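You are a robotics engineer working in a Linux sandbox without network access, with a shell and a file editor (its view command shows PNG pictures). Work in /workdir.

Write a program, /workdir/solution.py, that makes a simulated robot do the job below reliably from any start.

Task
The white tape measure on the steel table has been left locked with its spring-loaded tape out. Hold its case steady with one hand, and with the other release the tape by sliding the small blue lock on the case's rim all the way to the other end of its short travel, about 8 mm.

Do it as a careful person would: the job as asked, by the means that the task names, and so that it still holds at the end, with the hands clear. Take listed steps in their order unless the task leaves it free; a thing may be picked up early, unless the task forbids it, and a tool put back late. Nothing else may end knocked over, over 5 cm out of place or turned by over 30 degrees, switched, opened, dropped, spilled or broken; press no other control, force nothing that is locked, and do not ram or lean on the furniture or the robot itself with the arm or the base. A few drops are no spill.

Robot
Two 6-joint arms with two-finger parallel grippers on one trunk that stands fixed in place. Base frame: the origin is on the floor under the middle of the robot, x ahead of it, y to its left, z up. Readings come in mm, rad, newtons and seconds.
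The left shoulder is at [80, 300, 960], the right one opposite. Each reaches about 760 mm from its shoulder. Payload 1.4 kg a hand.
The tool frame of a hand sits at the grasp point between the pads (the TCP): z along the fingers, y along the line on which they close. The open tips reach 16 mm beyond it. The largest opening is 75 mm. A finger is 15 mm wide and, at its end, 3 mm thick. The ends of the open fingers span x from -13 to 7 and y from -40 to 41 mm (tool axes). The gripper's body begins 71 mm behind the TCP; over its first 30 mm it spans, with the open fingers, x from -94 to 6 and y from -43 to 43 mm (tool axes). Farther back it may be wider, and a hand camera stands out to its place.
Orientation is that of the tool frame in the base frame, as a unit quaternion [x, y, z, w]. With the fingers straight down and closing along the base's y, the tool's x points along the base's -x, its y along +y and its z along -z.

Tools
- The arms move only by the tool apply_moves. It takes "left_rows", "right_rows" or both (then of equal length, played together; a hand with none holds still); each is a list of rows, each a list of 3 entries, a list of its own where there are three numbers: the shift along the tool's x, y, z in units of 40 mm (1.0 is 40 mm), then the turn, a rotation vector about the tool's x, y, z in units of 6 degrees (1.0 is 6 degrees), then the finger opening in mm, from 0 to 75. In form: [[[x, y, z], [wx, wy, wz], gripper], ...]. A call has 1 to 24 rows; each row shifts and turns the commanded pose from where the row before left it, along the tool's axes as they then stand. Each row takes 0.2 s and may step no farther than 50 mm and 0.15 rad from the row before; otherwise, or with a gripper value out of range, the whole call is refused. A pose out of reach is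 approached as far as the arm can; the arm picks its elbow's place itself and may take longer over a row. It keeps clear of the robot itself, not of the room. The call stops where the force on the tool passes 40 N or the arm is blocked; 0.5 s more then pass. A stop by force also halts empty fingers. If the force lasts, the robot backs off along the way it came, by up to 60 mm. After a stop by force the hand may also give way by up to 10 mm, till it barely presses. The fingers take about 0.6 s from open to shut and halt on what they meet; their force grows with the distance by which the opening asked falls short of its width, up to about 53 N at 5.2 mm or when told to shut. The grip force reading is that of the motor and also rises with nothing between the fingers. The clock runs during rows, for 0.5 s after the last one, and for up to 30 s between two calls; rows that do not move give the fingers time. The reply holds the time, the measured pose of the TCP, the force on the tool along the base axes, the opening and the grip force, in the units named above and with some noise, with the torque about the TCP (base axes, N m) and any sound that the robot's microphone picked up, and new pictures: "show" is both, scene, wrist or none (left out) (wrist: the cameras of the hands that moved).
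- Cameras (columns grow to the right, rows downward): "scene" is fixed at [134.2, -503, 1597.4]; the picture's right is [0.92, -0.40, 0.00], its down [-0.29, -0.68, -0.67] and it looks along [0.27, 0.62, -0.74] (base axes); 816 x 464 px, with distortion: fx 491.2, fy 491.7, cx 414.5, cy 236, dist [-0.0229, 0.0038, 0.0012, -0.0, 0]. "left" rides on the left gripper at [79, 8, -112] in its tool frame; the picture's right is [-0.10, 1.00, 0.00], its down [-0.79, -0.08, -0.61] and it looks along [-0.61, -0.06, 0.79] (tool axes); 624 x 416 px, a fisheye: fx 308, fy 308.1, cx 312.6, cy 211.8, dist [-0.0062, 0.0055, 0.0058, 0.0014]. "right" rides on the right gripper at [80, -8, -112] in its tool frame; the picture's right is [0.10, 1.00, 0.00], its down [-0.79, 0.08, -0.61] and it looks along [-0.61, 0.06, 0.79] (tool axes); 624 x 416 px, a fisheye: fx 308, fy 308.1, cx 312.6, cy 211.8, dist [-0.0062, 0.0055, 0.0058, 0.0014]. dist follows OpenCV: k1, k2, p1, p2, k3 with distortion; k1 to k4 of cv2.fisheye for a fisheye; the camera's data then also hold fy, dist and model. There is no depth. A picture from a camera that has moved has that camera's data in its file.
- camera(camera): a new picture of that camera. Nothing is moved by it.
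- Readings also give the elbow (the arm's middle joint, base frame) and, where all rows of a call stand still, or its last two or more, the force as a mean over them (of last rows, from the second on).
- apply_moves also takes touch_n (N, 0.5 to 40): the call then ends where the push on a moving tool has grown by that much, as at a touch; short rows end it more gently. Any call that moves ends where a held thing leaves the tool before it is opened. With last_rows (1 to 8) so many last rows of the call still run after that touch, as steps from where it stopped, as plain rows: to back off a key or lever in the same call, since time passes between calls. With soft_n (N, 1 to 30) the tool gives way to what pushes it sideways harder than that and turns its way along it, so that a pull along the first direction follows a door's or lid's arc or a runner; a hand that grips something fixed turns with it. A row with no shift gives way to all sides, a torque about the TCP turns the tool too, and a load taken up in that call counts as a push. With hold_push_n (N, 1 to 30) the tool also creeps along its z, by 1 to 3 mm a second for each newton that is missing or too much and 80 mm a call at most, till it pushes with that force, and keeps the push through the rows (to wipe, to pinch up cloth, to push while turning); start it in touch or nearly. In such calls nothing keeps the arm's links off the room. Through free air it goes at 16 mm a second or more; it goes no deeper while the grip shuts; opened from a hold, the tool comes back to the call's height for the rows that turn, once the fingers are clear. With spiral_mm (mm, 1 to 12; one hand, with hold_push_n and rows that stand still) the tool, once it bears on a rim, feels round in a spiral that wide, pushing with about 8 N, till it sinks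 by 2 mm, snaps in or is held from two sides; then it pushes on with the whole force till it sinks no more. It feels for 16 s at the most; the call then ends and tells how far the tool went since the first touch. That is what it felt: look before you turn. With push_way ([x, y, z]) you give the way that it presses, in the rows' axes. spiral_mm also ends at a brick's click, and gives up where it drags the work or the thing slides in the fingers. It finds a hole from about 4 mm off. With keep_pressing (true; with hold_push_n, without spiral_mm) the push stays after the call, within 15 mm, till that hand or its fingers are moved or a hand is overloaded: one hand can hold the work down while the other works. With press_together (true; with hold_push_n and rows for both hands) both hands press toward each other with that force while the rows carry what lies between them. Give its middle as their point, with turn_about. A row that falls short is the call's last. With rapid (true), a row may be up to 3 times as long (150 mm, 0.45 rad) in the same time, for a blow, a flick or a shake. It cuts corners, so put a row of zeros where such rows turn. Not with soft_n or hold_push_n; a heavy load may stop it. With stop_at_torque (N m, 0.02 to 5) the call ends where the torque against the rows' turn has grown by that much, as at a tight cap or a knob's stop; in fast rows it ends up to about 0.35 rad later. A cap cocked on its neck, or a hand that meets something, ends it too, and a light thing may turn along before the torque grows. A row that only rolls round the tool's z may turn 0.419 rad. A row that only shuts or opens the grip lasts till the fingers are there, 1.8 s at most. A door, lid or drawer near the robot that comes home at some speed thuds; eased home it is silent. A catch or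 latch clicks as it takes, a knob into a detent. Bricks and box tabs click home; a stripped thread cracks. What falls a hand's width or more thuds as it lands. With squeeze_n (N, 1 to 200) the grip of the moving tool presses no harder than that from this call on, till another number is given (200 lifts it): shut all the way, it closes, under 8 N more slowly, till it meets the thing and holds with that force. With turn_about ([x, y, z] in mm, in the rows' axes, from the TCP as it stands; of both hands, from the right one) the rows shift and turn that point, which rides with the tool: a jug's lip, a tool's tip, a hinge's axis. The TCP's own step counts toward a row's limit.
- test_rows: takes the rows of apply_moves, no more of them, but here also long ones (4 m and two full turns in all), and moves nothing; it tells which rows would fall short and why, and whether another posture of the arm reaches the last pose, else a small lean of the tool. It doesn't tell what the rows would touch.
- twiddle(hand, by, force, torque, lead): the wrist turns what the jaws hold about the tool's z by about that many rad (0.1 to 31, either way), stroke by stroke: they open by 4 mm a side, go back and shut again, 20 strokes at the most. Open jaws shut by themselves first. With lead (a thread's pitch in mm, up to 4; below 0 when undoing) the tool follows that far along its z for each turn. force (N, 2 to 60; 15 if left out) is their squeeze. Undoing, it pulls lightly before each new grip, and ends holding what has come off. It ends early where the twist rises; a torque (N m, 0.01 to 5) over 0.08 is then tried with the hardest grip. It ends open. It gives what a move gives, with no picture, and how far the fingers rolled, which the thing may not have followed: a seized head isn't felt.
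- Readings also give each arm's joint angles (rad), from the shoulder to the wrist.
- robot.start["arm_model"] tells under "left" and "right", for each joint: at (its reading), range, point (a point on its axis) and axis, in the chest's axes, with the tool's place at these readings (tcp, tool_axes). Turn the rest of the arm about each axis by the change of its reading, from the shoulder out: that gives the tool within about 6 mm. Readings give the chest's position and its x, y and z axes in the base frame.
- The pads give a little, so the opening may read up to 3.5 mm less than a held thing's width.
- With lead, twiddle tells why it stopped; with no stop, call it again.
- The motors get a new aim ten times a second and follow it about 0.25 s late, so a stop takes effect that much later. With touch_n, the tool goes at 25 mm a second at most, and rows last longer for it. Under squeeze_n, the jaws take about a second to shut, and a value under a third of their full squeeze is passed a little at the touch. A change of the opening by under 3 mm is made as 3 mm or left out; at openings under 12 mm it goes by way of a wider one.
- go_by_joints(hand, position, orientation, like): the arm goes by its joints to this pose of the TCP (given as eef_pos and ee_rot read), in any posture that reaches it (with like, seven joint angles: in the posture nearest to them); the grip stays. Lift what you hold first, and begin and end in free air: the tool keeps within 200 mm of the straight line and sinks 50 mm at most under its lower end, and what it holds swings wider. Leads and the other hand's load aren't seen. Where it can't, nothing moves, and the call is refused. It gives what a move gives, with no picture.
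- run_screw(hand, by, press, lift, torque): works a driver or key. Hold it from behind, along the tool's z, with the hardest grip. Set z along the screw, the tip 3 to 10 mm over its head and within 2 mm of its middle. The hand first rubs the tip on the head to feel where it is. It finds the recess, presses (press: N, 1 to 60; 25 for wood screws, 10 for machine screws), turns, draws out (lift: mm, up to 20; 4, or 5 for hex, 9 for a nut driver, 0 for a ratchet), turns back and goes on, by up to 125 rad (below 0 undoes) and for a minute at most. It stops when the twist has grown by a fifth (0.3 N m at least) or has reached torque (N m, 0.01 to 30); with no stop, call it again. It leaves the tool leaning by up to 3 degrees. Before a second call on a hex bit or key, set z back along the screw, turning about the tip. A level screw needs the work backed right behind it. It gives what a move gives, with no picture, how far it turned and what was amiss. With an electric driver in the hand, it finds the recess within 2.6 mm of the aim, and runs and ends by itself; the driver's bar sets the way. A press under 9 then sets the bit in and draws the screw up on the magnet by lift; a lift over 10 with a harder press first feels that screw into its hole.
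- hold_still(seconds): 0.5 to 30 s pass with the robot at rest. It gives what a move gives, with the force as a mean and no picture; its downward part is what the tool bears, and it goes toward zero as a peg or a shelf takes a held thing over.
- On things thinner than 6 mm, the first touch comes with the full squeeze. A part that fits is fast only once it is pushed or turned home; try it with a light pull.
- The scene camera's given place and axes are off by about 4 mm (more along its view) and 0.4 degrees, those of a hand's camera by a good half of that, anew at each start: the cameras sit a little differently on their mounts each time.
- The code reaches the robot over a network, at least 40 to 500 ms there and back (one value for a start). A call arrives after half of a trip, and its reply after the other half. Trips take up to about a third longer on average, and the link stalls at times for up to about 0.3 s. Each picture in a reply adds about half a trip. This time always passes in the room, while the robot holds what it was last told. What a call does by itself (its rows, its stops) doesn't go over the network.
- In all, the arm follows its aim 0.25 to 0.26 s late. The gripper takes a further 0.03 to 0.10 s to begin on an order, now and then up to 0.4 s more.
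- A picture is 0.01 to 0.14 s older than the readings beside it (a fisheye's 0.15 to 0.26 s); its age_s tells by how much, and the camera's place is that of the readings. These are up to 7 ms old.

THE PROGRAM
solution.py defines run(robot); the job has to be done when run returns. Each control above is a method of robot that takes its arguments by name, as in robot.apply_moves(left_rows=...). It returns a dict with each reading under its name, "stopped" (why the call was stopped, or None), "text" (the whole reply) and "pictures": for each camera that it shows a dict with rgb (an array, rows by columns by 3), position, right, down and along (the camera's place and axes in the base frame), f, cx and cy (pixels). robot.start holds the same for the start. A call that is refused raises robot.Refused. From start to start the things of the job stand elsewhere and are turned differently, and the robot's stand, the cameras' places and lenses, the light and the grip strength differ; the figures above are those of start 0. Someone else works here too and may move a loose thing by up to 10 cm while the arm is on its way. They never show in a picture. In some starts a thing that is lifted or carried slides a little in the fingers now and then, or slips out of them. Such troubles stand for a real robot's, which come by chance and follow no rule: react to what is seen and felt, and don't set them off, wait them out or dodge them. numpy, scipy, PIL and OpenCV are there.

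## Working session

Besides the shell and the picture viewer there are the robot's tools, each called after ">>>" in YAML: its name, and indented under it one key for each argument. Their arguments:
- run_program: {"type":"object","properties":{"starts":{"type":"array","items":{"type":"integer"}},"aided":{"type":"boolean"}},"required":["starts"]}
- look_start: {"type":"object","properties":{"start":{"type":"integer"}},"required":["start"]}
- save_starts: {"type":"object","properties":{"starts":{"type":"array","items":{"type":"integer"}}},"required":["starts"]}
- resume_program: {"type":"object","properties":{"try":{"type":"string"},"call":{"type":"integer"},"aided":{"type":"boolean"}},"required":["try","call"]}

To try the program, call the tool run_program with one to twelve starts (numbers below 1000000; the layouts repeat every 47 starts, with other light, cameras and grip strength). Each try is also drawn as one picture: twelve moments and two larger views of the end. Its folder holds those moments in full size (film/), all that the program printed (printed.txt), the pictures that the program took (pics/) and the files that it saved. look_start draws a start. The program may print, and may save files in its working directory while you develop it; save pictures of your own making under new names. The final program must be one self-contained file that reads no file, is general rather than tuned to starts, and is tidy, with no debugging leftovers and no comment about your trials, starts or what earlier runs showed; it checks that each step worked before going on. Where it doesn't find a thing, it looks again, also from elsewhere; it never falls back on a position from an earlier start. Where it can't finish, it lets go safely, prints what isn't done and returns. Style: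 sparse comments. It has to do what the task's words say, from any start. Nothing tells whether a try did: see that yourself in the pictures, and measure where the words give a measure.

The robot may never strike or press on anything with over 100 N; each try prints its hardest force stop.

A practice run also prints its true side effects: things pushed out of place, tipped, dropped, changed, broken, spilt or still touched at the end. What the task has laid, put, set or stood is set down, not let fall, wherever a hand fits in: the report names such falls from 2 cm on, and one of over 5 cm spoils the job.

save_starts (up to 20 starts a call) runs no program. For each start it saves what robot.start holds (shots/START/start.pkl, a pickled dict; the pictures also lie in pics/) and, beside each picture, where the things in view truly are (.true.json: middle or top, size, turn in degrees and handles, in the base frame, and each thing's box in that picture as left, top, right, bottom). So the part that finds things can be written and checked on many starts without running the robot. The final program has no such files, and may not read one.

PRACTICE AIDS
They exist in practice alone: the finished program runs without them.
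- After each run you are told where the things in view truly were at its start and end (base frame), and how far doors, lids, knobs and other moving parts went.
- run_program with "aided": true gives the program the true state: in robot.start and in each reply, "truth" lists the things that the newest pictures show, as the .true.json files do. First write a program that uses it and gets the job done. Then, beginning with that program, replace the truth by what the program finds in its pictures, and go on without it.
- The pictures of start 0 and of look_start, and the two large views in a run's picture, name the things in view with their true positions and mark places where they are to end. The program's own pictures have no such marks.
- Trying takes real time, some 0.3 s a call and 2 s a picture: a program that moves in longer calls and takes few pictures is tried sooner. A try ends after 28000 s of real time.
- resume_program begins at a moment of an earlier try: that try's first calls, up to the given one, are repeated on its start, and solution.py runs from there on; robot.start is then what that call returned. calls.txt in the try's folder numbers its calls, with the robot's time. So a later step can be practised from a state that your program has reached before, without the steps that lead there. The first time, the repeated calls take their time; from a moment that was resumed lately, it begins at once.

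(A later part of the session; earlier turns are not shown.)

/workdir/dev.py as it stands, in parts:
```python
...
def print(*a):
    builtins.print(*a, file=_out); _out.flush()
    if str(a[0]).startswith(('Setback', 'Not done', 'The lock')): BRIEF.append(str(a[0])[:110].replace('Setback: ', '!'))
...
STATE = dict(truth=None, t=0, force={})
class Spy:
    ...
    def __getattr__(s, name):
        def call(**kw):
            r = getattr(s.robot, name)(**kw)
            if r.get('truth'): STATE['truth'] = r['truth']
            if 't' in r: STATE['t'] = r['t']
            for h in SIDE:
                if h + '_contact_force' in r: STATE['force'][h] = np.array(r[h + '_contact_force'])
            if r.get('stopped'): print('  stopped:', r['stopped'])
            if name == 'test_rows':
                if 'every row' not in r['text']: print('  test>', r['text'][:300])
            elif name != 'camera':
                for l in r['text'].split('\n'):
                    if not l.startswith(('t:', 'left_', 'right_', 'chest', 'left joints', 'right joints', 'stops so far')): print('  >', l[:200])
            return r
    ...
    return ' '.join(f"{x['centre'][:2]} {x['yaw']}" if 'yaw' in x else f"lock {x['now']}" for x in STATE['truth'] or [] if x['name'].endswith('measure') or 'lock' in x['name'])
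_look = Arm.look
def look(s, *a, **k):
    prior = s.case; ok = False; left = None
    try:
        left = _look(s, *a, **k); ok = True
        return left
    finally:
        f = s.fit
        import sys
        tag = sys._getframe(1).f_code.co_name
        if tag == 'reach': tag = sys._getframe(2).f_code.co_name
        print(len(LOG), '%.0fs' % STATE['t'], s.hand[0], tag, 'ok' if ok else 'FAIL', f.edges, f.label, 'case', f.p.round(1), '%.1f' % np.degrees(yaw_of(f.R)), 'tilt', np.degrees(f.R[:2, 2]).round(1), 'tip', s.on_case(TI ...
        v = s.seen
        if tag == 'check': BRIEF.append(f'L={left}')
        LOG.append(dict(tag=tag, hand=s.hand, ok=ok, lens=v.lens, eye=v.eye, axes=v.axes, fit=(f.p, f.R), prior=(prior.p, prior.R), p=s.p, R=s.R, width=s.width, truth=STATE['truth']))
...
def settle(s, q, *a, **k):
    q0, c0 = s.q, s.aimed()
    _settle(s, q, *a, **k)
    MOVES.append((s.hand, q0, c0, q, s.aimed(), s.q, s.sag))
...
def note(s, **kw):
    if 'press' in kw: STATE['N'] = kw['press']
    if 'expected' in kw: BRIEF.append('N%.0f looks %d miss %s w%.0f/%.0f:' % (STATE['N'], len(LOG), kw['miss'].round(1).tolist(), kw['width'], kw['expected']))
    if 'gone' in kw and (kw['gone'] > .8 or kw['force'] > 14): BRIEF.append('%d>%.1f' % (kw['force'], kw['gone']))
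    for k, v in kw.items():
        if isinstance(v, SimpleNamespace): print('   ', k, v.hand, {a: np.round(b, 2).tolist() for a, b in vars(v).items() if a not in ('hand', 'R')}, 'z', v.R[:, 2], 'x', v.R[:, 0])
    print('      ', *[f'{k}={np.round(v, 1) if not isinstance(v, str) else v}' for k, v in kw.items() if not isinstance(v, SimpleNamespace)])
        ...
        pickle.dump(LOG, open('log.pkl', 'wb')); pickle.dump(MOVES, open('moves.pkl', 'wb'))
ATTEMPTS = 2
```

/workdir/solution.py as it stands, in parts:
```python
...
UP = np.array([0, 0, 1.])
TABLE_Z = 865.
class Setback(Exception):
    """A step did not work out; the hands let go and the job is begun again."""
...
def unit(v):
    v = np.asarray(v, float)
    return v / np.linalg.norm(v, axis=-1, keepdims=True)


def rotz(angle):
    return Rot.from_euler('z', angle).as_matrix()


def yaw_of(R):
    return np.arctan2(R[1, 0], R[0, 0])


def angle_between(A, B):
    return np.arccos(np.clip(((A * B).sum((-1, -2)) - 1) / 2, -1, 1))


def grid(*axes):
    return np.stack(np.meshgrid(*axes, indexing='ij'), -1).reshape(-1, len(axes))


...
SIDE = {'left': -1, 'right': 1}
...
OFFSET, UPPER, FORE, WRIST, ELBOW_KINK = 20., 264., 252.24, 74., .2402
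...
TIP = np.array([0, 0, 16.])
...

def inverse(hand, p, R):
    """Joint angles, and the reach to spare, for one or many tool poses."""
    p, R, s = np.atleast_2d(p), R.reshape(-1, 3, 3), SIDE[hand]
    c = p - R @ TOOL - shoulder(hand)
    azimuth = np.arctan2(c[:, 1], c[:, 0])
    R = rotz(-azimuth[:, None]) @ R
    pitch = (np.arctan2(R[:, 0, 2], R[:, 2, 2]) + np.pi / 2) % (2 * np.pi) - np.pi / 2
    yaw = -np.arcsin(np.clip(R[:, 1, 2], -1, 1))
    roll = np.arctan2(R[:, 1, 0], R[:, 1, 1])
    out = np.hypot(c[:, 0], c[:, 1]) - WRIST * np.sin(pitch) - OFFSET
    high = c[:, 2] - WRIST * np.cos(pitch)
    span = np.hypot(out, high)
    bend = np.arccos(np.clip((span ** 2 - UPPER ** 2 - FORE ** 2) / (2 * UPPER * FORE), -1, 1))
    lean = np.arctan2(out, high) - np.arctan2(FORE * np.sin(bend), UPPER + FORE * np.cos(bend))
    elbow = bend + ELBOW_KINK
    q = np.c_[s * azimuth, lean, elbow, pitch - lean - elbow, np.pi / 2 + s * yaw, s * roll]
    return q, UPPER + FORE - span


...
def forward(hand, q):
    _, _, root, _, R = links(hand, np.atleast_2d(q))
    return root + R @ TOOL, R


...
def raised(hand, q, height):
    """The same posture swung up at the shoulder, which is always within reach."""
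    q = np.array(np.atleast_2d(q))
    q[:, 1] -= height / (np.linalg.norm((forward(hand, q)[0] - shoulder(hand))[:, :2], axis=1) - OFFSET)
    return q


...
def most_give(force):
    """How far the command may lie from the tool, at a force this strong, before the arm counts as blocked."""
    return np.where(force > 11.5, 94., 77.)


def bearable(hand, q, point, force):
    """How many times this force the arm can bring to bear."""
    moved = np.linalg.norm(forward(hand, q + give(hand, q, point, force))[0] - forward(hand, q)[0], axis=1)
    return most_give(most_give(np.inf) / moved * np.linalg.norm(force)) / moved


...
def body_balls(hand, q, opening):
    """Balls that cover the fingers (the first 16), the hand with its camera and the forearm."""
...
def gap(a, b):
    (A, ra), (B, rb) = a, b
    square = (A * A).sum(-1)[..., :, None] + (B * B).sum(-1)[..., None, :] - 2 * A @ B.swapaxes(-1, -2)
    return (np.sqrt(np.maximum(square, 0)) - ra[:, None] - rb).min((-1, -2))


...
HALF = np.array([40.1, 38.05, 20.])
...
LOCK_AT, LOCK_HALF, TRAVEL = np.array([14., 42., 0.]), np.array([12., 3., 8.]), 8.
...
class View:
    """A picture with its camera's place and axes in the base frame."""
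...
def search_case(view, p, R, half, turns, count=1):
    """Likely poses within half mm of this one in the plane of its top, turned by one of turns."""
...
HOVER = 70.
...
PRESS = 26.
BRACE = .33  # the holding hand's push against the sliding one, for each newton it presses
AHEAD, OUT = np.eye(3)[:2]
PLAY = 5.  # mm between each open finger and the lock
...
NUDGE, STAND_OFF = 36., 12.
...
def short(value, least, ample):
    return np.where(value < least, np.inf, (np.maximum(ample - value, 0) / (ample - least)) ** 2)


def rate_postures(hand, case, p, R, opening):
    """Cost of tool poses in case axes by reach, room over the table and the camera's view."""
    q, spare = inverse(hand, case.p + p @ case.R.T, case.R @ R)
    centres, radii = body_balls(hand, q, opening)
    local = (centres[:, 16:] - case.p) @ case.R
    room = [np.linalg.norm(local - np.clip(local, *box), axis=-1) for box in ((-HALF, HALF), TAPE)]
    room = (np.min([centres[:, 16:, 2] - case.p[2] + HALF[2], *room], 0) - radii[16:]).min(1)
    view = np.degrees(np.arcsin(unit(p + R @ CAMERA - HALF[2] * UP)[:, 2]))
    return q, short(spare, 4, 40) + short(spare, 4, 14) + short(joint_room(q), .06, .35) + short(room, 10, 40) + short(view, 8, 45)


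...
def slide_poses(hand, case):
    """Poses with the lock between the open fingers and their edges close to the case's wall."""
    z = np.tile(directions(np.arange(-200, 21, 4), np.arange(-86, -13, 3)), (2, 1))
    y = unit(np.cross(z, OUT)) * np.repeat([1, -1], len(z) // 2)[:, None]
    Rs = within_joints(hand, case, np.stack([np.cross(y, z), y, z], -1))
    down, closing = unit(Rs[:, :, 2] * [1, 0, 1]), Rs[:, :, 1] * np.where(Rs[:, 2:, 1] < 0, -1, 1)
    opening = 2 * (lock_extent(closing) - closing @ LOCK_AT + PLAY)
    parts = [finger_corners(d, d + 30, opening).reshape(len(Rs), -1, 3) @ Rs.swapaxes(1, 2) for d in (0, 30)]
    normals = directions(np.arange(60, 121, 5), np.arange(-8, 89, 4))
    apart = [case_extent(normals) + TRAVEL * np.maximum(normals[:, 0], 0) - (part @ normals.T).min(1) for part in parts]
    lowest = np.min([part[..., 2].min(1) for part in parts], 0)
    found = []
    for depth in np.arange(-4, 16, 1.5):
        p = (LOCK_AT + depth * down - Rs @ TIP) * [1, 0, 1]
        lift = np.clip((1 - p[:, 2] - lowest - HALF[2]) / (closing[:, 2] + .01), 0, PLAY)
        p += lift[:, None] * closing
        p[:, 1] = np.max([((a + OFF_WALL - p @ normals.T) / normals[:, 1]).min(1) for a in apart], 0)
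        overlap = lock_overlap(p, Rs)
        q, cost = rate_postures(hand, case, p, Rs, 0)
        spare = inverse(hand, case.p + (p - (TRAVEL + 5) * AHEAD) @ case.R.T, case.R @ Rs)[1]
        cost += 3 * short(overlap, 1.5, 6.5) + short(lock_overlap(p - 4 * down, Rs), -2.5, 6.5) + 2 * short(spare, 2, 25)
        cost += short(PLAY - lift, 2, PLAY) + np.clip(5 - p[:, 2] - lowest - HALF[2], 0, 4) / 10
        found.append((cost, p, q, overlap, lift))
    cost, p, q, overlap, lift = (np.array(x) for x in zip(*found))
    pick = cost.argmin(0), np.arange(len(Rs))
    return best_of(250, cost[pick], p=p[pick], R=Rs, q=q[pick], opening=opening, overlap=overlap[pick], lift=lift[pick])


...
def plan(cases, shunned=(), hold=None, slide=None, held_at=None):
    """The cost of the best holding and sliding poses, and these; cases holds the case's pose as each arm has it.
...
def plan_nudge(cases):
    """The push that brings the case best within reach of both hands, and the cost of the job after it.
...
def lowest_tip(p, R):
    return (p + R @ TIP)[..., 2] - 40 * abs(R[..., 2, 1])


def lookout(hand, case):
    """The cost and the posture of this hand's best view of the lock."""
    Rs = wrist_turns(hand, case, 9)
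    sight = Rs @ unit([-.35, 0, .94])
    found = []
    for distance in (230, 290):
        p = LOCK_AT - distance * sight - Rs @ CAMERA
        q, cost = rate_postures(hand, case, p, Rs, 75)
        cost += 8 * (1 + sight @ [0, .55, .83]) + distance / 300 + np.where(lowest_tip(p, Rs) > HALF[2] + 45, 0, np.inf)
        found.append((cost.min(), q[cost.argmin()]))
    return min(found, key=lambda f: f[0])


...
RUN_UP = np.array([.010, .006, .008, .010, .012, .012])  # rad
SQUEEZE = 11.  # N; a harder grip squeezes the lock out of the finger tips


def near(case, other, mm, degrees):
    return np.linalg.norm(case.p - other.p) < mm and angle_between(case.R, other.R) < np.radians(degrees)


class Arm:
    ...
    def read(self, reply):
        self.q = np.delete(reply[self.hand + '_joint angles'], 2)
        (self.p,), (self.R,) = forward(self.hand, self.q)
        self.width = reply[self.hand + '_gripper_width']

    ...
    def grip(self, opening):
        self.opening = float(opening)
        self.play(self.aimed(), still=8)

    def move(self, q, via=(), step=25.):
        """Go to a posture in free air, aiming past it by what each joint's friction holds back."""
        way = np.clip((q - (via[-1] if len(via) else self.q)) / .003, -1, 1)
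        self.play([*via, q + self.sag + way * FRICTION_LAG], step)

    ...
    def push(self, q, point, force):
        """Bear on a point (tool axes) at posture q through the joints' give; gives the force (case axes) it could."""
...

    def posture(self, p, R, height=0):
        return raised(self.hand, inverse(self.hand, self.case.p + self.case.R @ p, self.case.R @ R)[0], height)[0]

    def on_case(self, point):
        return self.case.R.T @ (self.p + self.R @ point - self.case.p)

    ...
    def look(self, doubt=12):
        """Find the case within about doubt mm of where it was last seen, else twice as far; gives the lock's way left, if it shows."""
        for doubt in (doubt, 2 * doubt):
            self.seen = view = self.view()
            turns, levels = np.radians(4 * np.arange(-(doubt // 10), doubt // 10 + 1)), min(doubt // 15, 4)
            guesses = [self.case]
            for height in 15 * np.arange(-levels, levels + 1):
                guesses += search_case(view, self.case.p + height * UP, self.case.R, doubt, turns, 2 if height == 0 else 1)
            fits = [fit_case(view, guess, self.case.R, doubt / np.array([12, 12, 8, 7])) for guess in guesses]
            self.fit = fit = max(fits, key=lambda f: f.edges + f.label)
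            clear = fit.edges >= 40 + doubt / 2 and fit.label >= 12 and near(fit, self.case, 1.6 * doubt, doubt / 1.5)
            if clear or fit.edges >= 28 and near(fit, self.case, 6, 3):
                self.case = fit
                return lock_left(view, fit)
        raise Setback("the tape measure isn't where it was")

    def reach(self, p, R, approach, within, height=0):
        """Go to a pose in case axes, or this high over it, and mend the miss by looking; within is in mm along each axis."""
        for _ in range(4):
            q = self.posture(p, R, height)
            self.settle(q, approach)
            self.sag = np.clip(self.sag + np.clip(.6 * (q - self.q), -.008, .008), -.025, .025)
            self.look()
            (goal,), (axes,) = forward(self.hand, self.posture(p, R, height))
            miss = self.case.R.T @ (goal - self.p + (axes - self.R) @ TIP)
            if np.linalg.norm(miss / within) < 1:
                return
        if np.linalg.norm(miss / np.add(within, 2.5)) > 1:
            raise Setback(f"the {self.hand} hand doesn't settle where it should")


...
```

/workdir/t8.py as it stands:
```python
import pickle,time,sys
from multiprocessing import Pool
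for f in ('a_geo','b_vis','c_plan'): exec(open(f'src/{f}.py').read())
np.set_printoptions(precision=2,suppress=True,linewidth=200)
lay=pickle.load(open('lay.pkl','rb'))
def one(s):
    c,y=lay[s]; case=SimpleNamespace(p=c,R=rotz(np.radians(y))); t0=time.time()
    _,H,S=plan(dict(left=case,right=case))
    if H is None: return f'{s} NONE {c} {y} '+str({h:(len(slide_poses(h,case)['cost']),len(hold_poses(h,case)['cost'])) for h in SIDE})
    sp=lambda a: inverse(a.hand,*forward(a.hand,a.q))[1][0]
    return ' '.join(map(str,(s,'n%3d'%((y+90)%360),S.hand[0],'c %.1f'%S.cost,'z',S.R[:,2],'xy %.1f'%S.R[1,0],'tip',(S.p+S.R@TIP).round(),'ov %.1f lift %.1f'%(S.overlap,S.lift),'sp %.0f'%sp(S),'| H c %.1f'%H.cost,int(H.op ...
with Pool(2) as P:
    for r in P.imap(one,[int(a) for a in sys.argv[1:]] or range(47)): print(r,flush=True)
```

```bash
cd /workdir && python3 - <<'E'
import re
def sub(f, a, b, n=1):
    s=open(f).read(); assert s.count(a)>=1, (f,a); open(f,'w').write(s.replace(a,b) if n==0 else s.replace(a,b,n))
A,B,C,D,J=[f'src/{x}.py' for x in ('a_geo','b_vis','c_plan','d_arm','e_job')]
sub(A,'def inverse(hand, p, R):','def inverse(hand, p, R, least_bend=0.):')
sub(A,"(2 * UPPER * FORE), -1, 1))","(2 * UPPER * FORE), -1, np.cos(least_bend)))")
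sub(A,'94., 77.','92., 74.')
sub(C,"short(spare, 4, 40) + short(spare, 4, 14)","short(spare, 9, 40) + short(spare, 9, 18) / 2")
sub(C,"2 * short(spare, 2, 25)","2 * short(spare, 5, 25)")
sub(C,"HALF[2] + 45, 0, np.inf","HALF[2] + 38, 0, np.inf")
sub(C,"found.append((cost, p, q, overlap, lift))","found.append((cost, p, q, overlap))")
sub(C,"cost, p, q, overlap, lift = (","cost, p, q, overlap = (")
sub(C,", overlap=overlap[pick], lift=lift[pick])",", overlap=overlap[pick])")
sub(D,"""SQUEEZE = 11.  # N; a harder grip squeezes the lock out of the finger tips
""","""SQUEEZE = 11.  # N
LOOKING_BEND = .5  # rad; with a straighter elbow the readings are far off
""")
sub(D,"""    def posture(self, p, R, height=0):
        return raised(self.hand, inverse(self.hand, self.case.p + self.case.R @ p, self.case.R @ R)[0], height)[0]
""","""    def relax(self):
        self.push(self.q, TIP, 0 * UP)

    def posture(self, p, R, height=0, least_bend=0.):
        q = inverse(self.hand, self.case.p + self.case.R @ p, self.case.R @ R, least_bend)[0]
        return raised(self.hand, q, height)[0]
""")
sub(D,"self.seen = view = self.view()","view = self.view()")
sub(D,"self.fit = fit = max(","fit = max(")
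s=open(D).read(); i=s.index("    def reach(")
open(D,'w').write(s[:i]+'''    def reach(self, p, R, approach, within, height=0, slack=8.):
        """Go to a pose in case axes, or this high over it, and mend the miss by looking.

        within is the miss aimed at, in mm along each axis; slack is how much more will do in the end.
        """
        for eased in np.linspace(0, 1, 5):
            q = self.posture(p, R, height)
            self.settle(q, approach)
            self.sag = np.clip(self.sag + np.clip(.6 * (q - self.q), -.008, .008), -.025, .025)
            self.look()
            (goal,), (axes,) = forward(self.hand, self.posture(p, R, height))
            miss = self.case.R.T @ (goal - self.p + (axes - self.R) @ TIP)
            if np.linalg.norm(miss / np.add(within, slack * eased ** 3)) < 1:
                return
        raise Setback(f"the {self.hand} hand doesn't settle where it should")
''')
E
cat > src/e_job.py <<'E'


# The job

ATTEMPTS = 6
AWKWARD, MOST_NUDGES = 6.5, 2
FORCE_STEP, MOST_FORCE = 1., 16.
THINNEST = 10.  # mm between the fingers while they have the lock
DONE_WITHIN = 1.25  # mm of the lock's travel


def squeeze_for(slide, force=0., weight=0.):
    """The lock's ends take a hard grip; taken by its top and bottom it would be squeezed out of the finger tips."""
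    by_ends = np.interp(abs(slide.R[0, 1]), (.6, .85), (0, 1))
    return max(SQUEEZE + 9 * by_ends, 1.2 * np.hypot(force, by_ends * weight) + 2)


class Job:
    def __init__(self, robot):
        self.robot, self.troubles = robot, (Setback, robot.Refused)
        self.arms = {}
        self.arms.update({hand: Arm(robot, hand, self.arms.values()) for hand in SIDE})
        self.order = list(self.arms.values())  # the sliding arm comes first
        self.misses = self.nudges = 0
        self.tried = []
        self.holding = self.pinching = None
        self.left = TRAVEL
        self.moved_at = None

    def cases(self):
        return {hand: arm.case for hand, arm in self.arms.items()}

    def travel(self, arm, goal):
        """Move between two postures in free air, over the tape measure and round the other arm."""
        other = next(a for a in self.order if a is not arm)
        obstacle = body_balls(other.hand, other.q, other.opening)
        t = np.linspace(0, 1, 41)[:, None]
        paths = []
        for aside, lift in grid((0, .15, .35), (0, .12, .25, .45)):
            path = arm.q + (goal - arm.q) * t - np.sin(np.pi * t) * [aside, lift, 0, 0, 0, 0]
            centres, radii = body_balls(arm.hand, path, arm.opening)
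            room, low = gap((centres[:, None], radii), obstacle)[:, 0], (centres[..., 2] - radii).min(1)
            clear = min(room.min() - min(20, room[0], room[-1]), low.min() - min(TABLE_Z + 70, low[0], low[-1]))
            paths.append((min(clear + 2, 0) - aside - lift, path))
        path = max(paths, key=lambda x: x[0])[1]
        arm.move(goal, path[5:-1:5], 35.)

    def hover(self, pose):
        arm = self.arms[pose.hand]
        self.travel(arm, arm.posture(pose.p, pose.R, HOVER, LOOKING_BEND))
        return arm

    def go_home(self):
        for arm in self.order:
            arm.sag = np.zeros(6)
            self.travel(arm, arm.home)
            arm.grip(75)
            arm.view()

    def views_of_table(self):
        if self.misses < 2:
            for _ in range(2):
                yield View(self.robot.camera(camera='scene')['pictures']['scene'])
        for x, y in ((400, 120), (430, -30), (350, 330)):
            for arm in self.order:
                self.travel(arm, inverse(arm.hand, [x, -SIDE[arm.hand] * y, 1060], np.diag([-1., 1, -1]))[0][0])
                view = arm.view()
                self.travel(arm, arm.home)
                yield view

    def survey(self):
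        middle, turns = np.array([560, 60, TABLE_Z + HALF[2]]), np.radians(np.arange(0, 360, 6))
        for view in self.views_of_table():
            guess = search_case(view, middle, np.eye(3), 350, turns)[0]
            if guess.score > .45:
                either_way = [SimpleNamespace(p=guess.p, R=guess.R @ rotz(turn)) for turn in (0, np.pi)]
                fits = [fit_case(view, way, way.R, (.3, .3, 10, .5), (3, 2, 2, 1.5)) for way in either_way]
                fit = max(fits, key=lambda f: f.edges)
                for arm in self.order:
                    arm.case = SimpleNamespace(p=fit.p, R=rotz(yaw_of(fit.R)))
                return
        raise Setback("the tape measure wasn't found")

    def first_look(self, pose):
        """Find the case from well off this pose and then from just over it, as the readings err with the posture."""
        arm = self.arms[pose.hand]
        p = -115 * pose.R[:, 2]
        self.travel(arm, arm.posture(p, pose.R, max(95 - lowest_tip(p, pose.R), 0), LOOKING_BEND))
        self.misses += 1
        arm.look(60)
        self.misses = 0
        self.hover(pose).look(25)
        return arm

    def nudge(self, pose):
        """Push the case a little way over the table with the shut fingers."""
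        arm = self.first_look(pose)
        arm.opening, arm.down = 0., True
        for height, within in ((35, 8), (0, 5)):
            arm.reach(pose.p, pose.R, -8 * UP, within, height, slack=4)
        before = arm.case
        self.nudges += 1
        for way in np.arange(STAND_OFF, STAND_OFF + NUDGE + 12, 6):
            p, R = before.p + before.R @ (pose.p - way * pose.normal), before.R @ pose.R
            arm.move(inverse(arm.hand, p, R)[0][0], step=6.)
            arm.look(20)
            self.note(way=way, shift=arm.case.p - before.p, turn=np.degrees(angle_between(arm.case.R, before.R)))
            if not near(arm.case, before, NUDGE - 3, 20):
                break
        arm.move(inverse(arm.hand, p + STAND_OFF * before.R @ pose.normal, R)[0][0], step=10.)
        self.let_go()

    def choose(self):
        """Plan for both hands, each after its own look; a case that lies too awkwardly for them is first pushed nearer."""
        self.go_home()
        self.survey()
        cost, hold, slide = plan(self.cases(), self.tried)
        self.note(cost=cost)
        if np.isfinite(cost) and (cost < AWKWARD + 2 or self.nudges):
            slider = self.first_look(slide)
            self.travel(slider, slider.home)
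            self.order.sort(key=lambda arm: arm is slider)
            if not near(self.first_look(hold).case, slider.case, 75, 20):
                raise Setback('the tape measure has been moved')
            cost, hold, slide = plan(self.cases(), self.tried, hold, slide)
            self.note(cost=cost)
        if np.isinf(cost) and self.nudges < MOST_NUDGES or cost > AWKWARD and not self.nudges:
            after, pose = plan_nudge(self.cases())
            self.note(after=after)
            if after < cost - 2:
                self.note(nudge=pose)
                self.go_home()
                self.nudge(pose)
                return self.choose()
        if np.isinf(cost):
            raise Setback("the hands can't both reach the tape measure")
        self.order = [self.arms[slide.hand], self.arms[hold.hand]]
        self.travel(self.order[0], self.order[0].home)
        return hold, slide

    def press(self, brace=0.):
        hold, arm = self.holding, self.order[1]
        force = min(brace, BRACE * hold.force) * AHEAD - hold.force * UP
        return -arm.push(arm.posture(hold.p, hold.R), hold.foot, force)[2]

    def hold(self, hold):
        """Set the fingers on the case's top and press it to the table."""
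        arm = self.hover(hold)
        arm.look(25)
        self.holding, arm.opening, arm.down = hold, float(hold.opening), True
        arm.reach(hold.p, hold.R, -8 * UP, 10, height=28)
        arm.reach(hold.p, hold.R, -8 * UP, 4, height=8, slack=4)
        arm.settle(arm.posture(hold.p, hold.R, -2), -8 * UP)
        for hold.force in (4, 12, PRESS):
            hold.force = self.press()
            arm.look()
            miss = arm.on_case(hold.foot) - hold.point
            self.note(press=hold.force, miss=miss, lag=np.linalg.norm(arm.aim[0] - arm.p))
            if abs(miss[2] + 1.5) > 3.5 or np.linalg.norm(miss) > 12:
                raise Setback("the hand isn't on top of the case")

    def pinch(self, slide):
        """Bring the open fingers round the lock, close to the case's wall, and shut them on it."""
        slider, holder = self.order
        self.hover(slide).look(20)
        cost, _, slide = plan(self.cases(), self.tried, self.holding, slide, holder.q)
        if np.isinf(cost):
            raise Setback('the holding hand leaves no way to the lock')
        self.note(slide=slide)
        self.hover(slide).look(20)
        self.tried.append(slide)
        self.pinching, slider.opening, slider.down = slide, float(slide.opening), True
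        p, way = slide.p - (TRAVEL - self.left) * AHEAD, unit(slide.R[:, 2] - .25 * OUT)
        slider.reach(p - 22 * way, slide.R, 8 * way, 4, height=22)
        slider.reach(p - 22 * way, slide.R, 8 * way, 2)
        slider.reach(p, slide.R, 18 * way, (2.5, 1.6, 2.5), slack=2.5)
        slider.squeeze = squeeze_for(slide)
        slider.grip(0)
        slider.look()
        self.note(miss=slider.on_case(TIP) - (p + slide.R @ TIP), width=slider.width, expected=slide.opening - 2 * PLAY)
        if not THINNEST < slider.width < slide.opening - PLAY:
            raise Setback("the lock isn't between the fingers")

    def slide(self):
        """Draw the lock along, harder whenever it stands still and braced by the holding hand, till it is at its stop."""
        arm, slide = self.order[0], self.pinching
        before, p, R, start, width, way = arm.case, arm.p, arm.R, arm.on_case(TIP), arm.width, self.left
        point = R.T @ (before.p + before.R @ (LOCK_AT - (TRAVEL - way) * AHEAD) - p)
        closing = slide.R[:, 1] * np.sign(slide.R[0, 1])
        most_weight = .6 * bearable(arm.hand, arm.q[None], point, -UP)[0]
        force, gone, off = 2, 0, 0 * AHEAD
        while force < MOST_FORCE:
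            weight = np.clip(2.5 * force - .6 * self.holding.force - 2, 0, most_weight)
            posture = inverse(arm.hand, p + off[0] * before.R[:, 0], R)[0][0]
            arm.squeeze = squeeze_for(slide, force, weight)
            arm.push(posture, point, -force * AHEAD - weight * UP)
            with suppress(Unreachable):
                self.press(brace=.6 * (force - 1))
            arm.look()
            off = arm.on_case(TIP) - start
            last, gone = gone, ((width - arm.width) / 2 - off @ closing) / closing[0]
            self.note(force=force, weight=weight, gone=gone, off=off, shift=arm.case.p - before.p, lag=np.linalg.norm(arm.aim[0] - arm.p), width=arm.width)
            if -off[0] > TRAVEL + 6 or np.linalg.norm(off[1:]) > 8 or arm.width < THINNEST:
                raise Setback('the fingers slipped off the lock')
            self.left = np.clip(way - gone, 0, TRAVEL)
            if gone > last + .8:
                self.moved_at = force
            elif self.moved_at and force >= self.moved_at + np.interp(self.left, (.7, 2.5, TRAVEL), (1, 3, 6)):
                return
            else:
                force += FORCE_STEP
            if not near(arm.case, before, 14, 8):
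                raise Setback('the case slipped')
        raise Setback("the lock doesn't give")

    def withdraw(self):
        """Take the load off the lock, open the fingers and draw them back while the case is still held."""
        arm, slide = self.order[0], self.pinching
        for step in (self.press, arm.relax, self.press, lambda: arm.grip(slide.opening + 2)):
            with suppress(*self.troubles):
                step()
        if arm.width < slide.opening - PLAY:
            arm.grip(slide.opening + 2)
        p = arm.on_case(0 * TIP)
        for back, out in ((6, 8), (24, 8)):
            arm.move(arm.posture(p - back * slide.R[:, 2] + out * OUT, slide.R), step=15.)

    def let_go(self):
        if self.pinching:
            with suppress(*self.troubles):
                self.withdraw()
        for arm in self.order:
            arm.squeeze = SQUEEZE
            if arm.down:
                with suppress(*self.troubles):
                    arm.relax()
                with suppress(*self.troubles):
                    arm.move(raised(arm.hand, arm.q, HOVER)[0])
                    arm.down = False
        self.holding = self.pinching = None

    def see_lock(self):
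        """How far the lock still has to go, as seen with both hands clear of the case; None if neither camera sees it."""
        self.go_home()
        for (cost, q), arm in sorted(((lookout(arm.hand, arm.case), arm) for arm in self.order), key=lambda x: x[0][0]):
            left = None
            if np.isfinite(cost):
                with suppress(*self.troubles):
                    self.travel(arm, q)
                    left = arm.look(40)
                self.travel(arm, arm.home)
            if left is not None:
                return np.clip(left, 0, TRAVEL)

    def attempt(self):
        """Hold, slide and let go; tells whether the lock is at its stop, as seen or else as felt in sliding it."""
        felt = False
        try:
            hold, slide = self.choose()
            self.note(hold=hold, slide=slide)
            self.hold(hold)
            self.pinch(slide)
            self.slide()
            felt = True
        except self.troubles as why:
            print(f'Setback: {why}.')
        finally:
            touched = self.pinching is not None
            self.let_go()
        seen = self.see_lock() if touched else None
        if seen is not None:
            self.left = seen
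        return (felt or seen is not None) and self.left <= DONE_WITHIN


def run(robot):
    job = Job(robot)
    for _ in range(ATTEMPTS):
        try:
            if job.attempt():
                print('The lock is at the other end and the tape is released.')
                return
        except job.troubles as why:
            print(f'Setback: {why}.')
    print(f"Not done: the lock isn't known to be at its stop; it may have {job.left:.0f} mm to go.")
E
python3 - <<'E'
s=open('/workdir/dev.py').read()
s=s.replace("""_look = Arm.look
""","""_view = Arm.view
def view(s):
    s.seen = _view(s); FITS.clear(); return s.seen
Arm.view = view
FITS = []
_fit_case = fit_case
def fit_case(*a, **k):
    FITS.append(_fit_case(*a, **k)); return FITS[-1]
_look = Arm.look
""").replace("f = s.fit\n","f = max(FITS, key=lambda f: f.edges + f.label)\n").replace("tag == 'check'","tag == 'see_lock'")
s=s.replace("ATTEMPTS = 2","""_withdraw = Job.withdraw
def withdraw(s):
    try: _withdraw(s)
    except Exception as e:
        print('Setback: (withdraw) %s' % e); raise
Job.withdraw = withdraw
ATTEMPTS = 3""")
s=s.replace("if r.get('stopped'): print('  stopped:', r['stopped'])","if r.get('stopped'): print('  stopped:', r['stopped']); BRIEF.append('STOP')")
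s=s.replace("    if 'press' in kw: STATE","    if 'nudge' in kw: BRIEF.append('NUDGE')\n    if 'press' in kw: STATE")
open('/workdir/dev.py','w').write(s)
s=open('/workdir/t8.py').read().replace("'ov %.1f lift %.1f'%(S.overlap,S.lift)","'ov %.1f cx %.2f'%(S.overlap,abs(S.R[0,1]))")
s=s.replace("'z',S.R[:,2],'xy %.1f'%S.R[1,0],'tip',(S.p+S.R@TIP).round(),","").replace("'tilt %.0f'%np.degrees(np.arccos(-H.R[2,2])),","").replace("'n%3d'%((y+90)%360),","")
open('/workdir/t8.py','w').write(s)
E
cat > mk.sh <<'E'
#!/bin/bash
cd /workdir; if [ "$1" = final ]; then cat src/[a-e]_*.py | grep -v 'self\.note(' > solution.py; else cat src/[a-e]_*.py dev.py > solution.py; fi; python3 -c "import solution"
E
./mk.sh && OMP_NUM_THREADS=1 python3 t8.py
```

```text
0 l c 1.4 ov 5.1 cx 0.98 sp 197 | H c 1.9 0 [-20.  18.] sp 33 N 12 room 19
1 r c 2.7 ov 4.5 cx 0.45 sp 22 | H c 2.2 0 [-20.  18.] sp 32 N 8 room 28
2 l c 3.2 ov 4.2 cx 0.73 sp 14 | H c 2.7 0 [16. -6.] sp 37 N 11 room 39
3 r c 0.2 ov 5.7 cx 0.91 sp 38 | H c 1.0 0 [-8.  6.] sp 37 N 17 room 31
4 r c 1.5 ov 4.5 cx 0.99 sp 59 | H c 1.2 0 [ 4. 18.] sp 37 N 13 room 21
5 r c 4.8 ov 4.1 cx 0.39 sp 22 | H c 1.8 0 [-20.  18.] sp 43 N 11 room 25
6 l c 2.7 ov 4.2 cx 0.89 sp 34 | H c 1.4 0 [-8. 18.] sp 44 N 12 room 22
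7 NONE [621. 186. 885.] -67.0 {'left': (0, 710), 'right': (0, 319)}
8 r c 0.0 ov 6.0 cx 0.95 sp 44 | H c 1.6 0 [-8.  6.] sp 32 N 14 room 32
9 r c 3.1 ov 4.8 cx 0.40 sp 25 | H c 1.7 0 [-20.  18.] sp 25 N 11 room 29
10 r c 0.7 ov 5.7 cx 0.83 sp 34 | H c 2.7 0 [4. 6.] sp 41 N 11 room 32
11 l c 0.8 ov 6.2 cx 0.62 sp 170 | H c 0.8 0 [-20.  18.] sp 45 N 15 room 22
12 l c 0.4 ov 6.2 cx 0.86 sp 180 | H c 1.1 0 [-20.  18.] sp 54 N 14 room 22
13 l c 1.4 ov 5.1 cx 0.98 sp 154 | H c 1.1 0 [-20.  18.] sp 59 N 13 room 24
14 r c 0.3 ov 6.2 cx 0.88 sp 30 | H c 0.7 0 [-20.  18.] sp 40 N 15 room 22
15 l c 1.4 ov 5.1 cx 0.98 sp 113 | H c 0.7 0 [-20. -18.] sp 49 N 26 room 25
16 r c 1.4 ov 5.3 cx 1.00 sp 33 | H c 3.0 0 [ 16. -18.] sp 34 N 12 room 32
17 r c 0.1 ov 5.6 cx 0.95 sp 42 | H c 2.0 0 [-8.  6.] sp 39 N 12 room 32
18 l c 4.2 ov 2.5 cx 0.82 sp 211 | H c 3.9 0 [-20.  18.] sp 18 N 6 room 5
19 r c 0.0 ov 6.2 cx 0.95 sp 59 | H c 2.1 0 [-8.  6.] sp 36 N 12 room 31
20 l c 1.4 ov 5.1 cx 0.98 sp 120 | H c 3.4 0 [-20.  18.] sp 27 N 7 room 20
21 r c 0.1 ov 6.2 cx 0.91 sp 49 | H c 0.9 0 [-20.   6.] sp 38 N 17 room 32
22 r c 0.1 ov 5.6 cx 0.95 sp 44 | H c 1.0 0 [-8.  6.] sp 31 N 17 room 28
23 l c 1.4 ov 5.1 cx 0.98 sp 39 | H c 2.4 0 [-20.  18.] sp 32 N 8 room 21
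24 r c 1.2 ov 6.2 cx 0.62 sp 40 | H c 1.4 40 [4. 6.] sp 27 N 13 room 24
25 l c 1.3 ov 5.3 cx 1.00 sp 124 | H c 1.4 0 [-20.  18.] sp 33 N 12 room 23
26 l c 1.4 ov 5.1 cx 0.98 sp 60 | H c 1.4 0 [-20.  18.] sp 31 N 12 room 24
27 l c 0.8 ov 6.2 cx 0.88 sp 20 | H c 4.8 0 [  4. -18.] sp 28 N 5 room 37
28 l c 0.7 ov 5.6 cx 0.86 sp 34 | H c 2.0 0 [4. 6.] sp 44 N 11 room 27
29 r c 2.3 ov 4.2 cx 0.49 sp 31 | H c 0.4 0 [-20.  18.] sp 30 N 17 room 28
30 r c 5.4 ov 3.6 cx 0.40 sp 19 | H c 1.0 0 [-20.  18.] sp 37 N 13 room 31
31 r c 1.4 ov 4.5 cx 0.99 sp 56 | H c 1.6 0 [16. 18.] sp 45 N 11 room 23
32 r c 1.4 ov 5.1 cx 0.98 sp 41 | H c 1.8 0 [-20. -18.] sp 39 N 17 room 20
33 l c 1.3 ov 6.2 cx 0.53 sp 136 | H c 3.0 0 [-20.  18.] sp 33 N 8 room 21
34 l c 1.6 ov 5.1 cx 0.98 sp 26 | H c 2.6 0 [-20.  -6.] sp 32 N 11 room 27
35 l c 5.7 ov 2.2 cx 0.62 sp 17 | H c 2.9 0 [ -8. -18.] sp 50 N 11 room 40
36 l c 1.4 ov 5.3 cx 1.00 sp 33 | H c 2.7 0 [-20.  18.] sp 27 N 8 room 21
37 l c 1.4 ov 5.1 cx 0.98 sp 108 | H c 0.9 0 [-20.  -6.] sp 40 N 20 room 25
38 l c 1.4 ov 5.1 cx 0.98 sp 166 | H c 0.2 0 [-20.  18.] sp 38 N 21 room 21
39 l c 1.4 ov 5.1 cx 0.98 sp 97 | H c 2.3 0 [-20.  18.] sp 43 N 8 room 22
40 l c 0.2 ov 5.5 cx 0.93 sp 35 | H c 2.3 0 [16.  6.] sp 31 N 11 room 30
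41 r c 4.0 ov 3.6 cx 0.40 sp 25 | H c 2.5 0 [-20.  18.] sp 27 N 7 room 33
42 r c 3.2 ov 5.4 cx 1.00 sp 12 | H c 1.9 0 [ 4. -6.] sp 41 N 14 room 24
43 l c 2.2 ov 4.4 cx 0.97 sp 18 | H c 2.1 0 [-8. -6.] sp 58 N 13 room 31
44 l c 1.5 ov 5.7 cx 0.80 sp 23 | H c 1.7 0 [4. 6.] sp 47 N 12 room 20
45 l c 1.2 ov 4.7 cx 0.83 sp 31 | H c 2.9 0 [-20.  -6.] sp 25 N 11 room 34
46 l c 4.8 ov 3.2 cx 0.84 sp 19 | H c 1.5 0 [-20.  18.] sp 45 N 11 room 24
```

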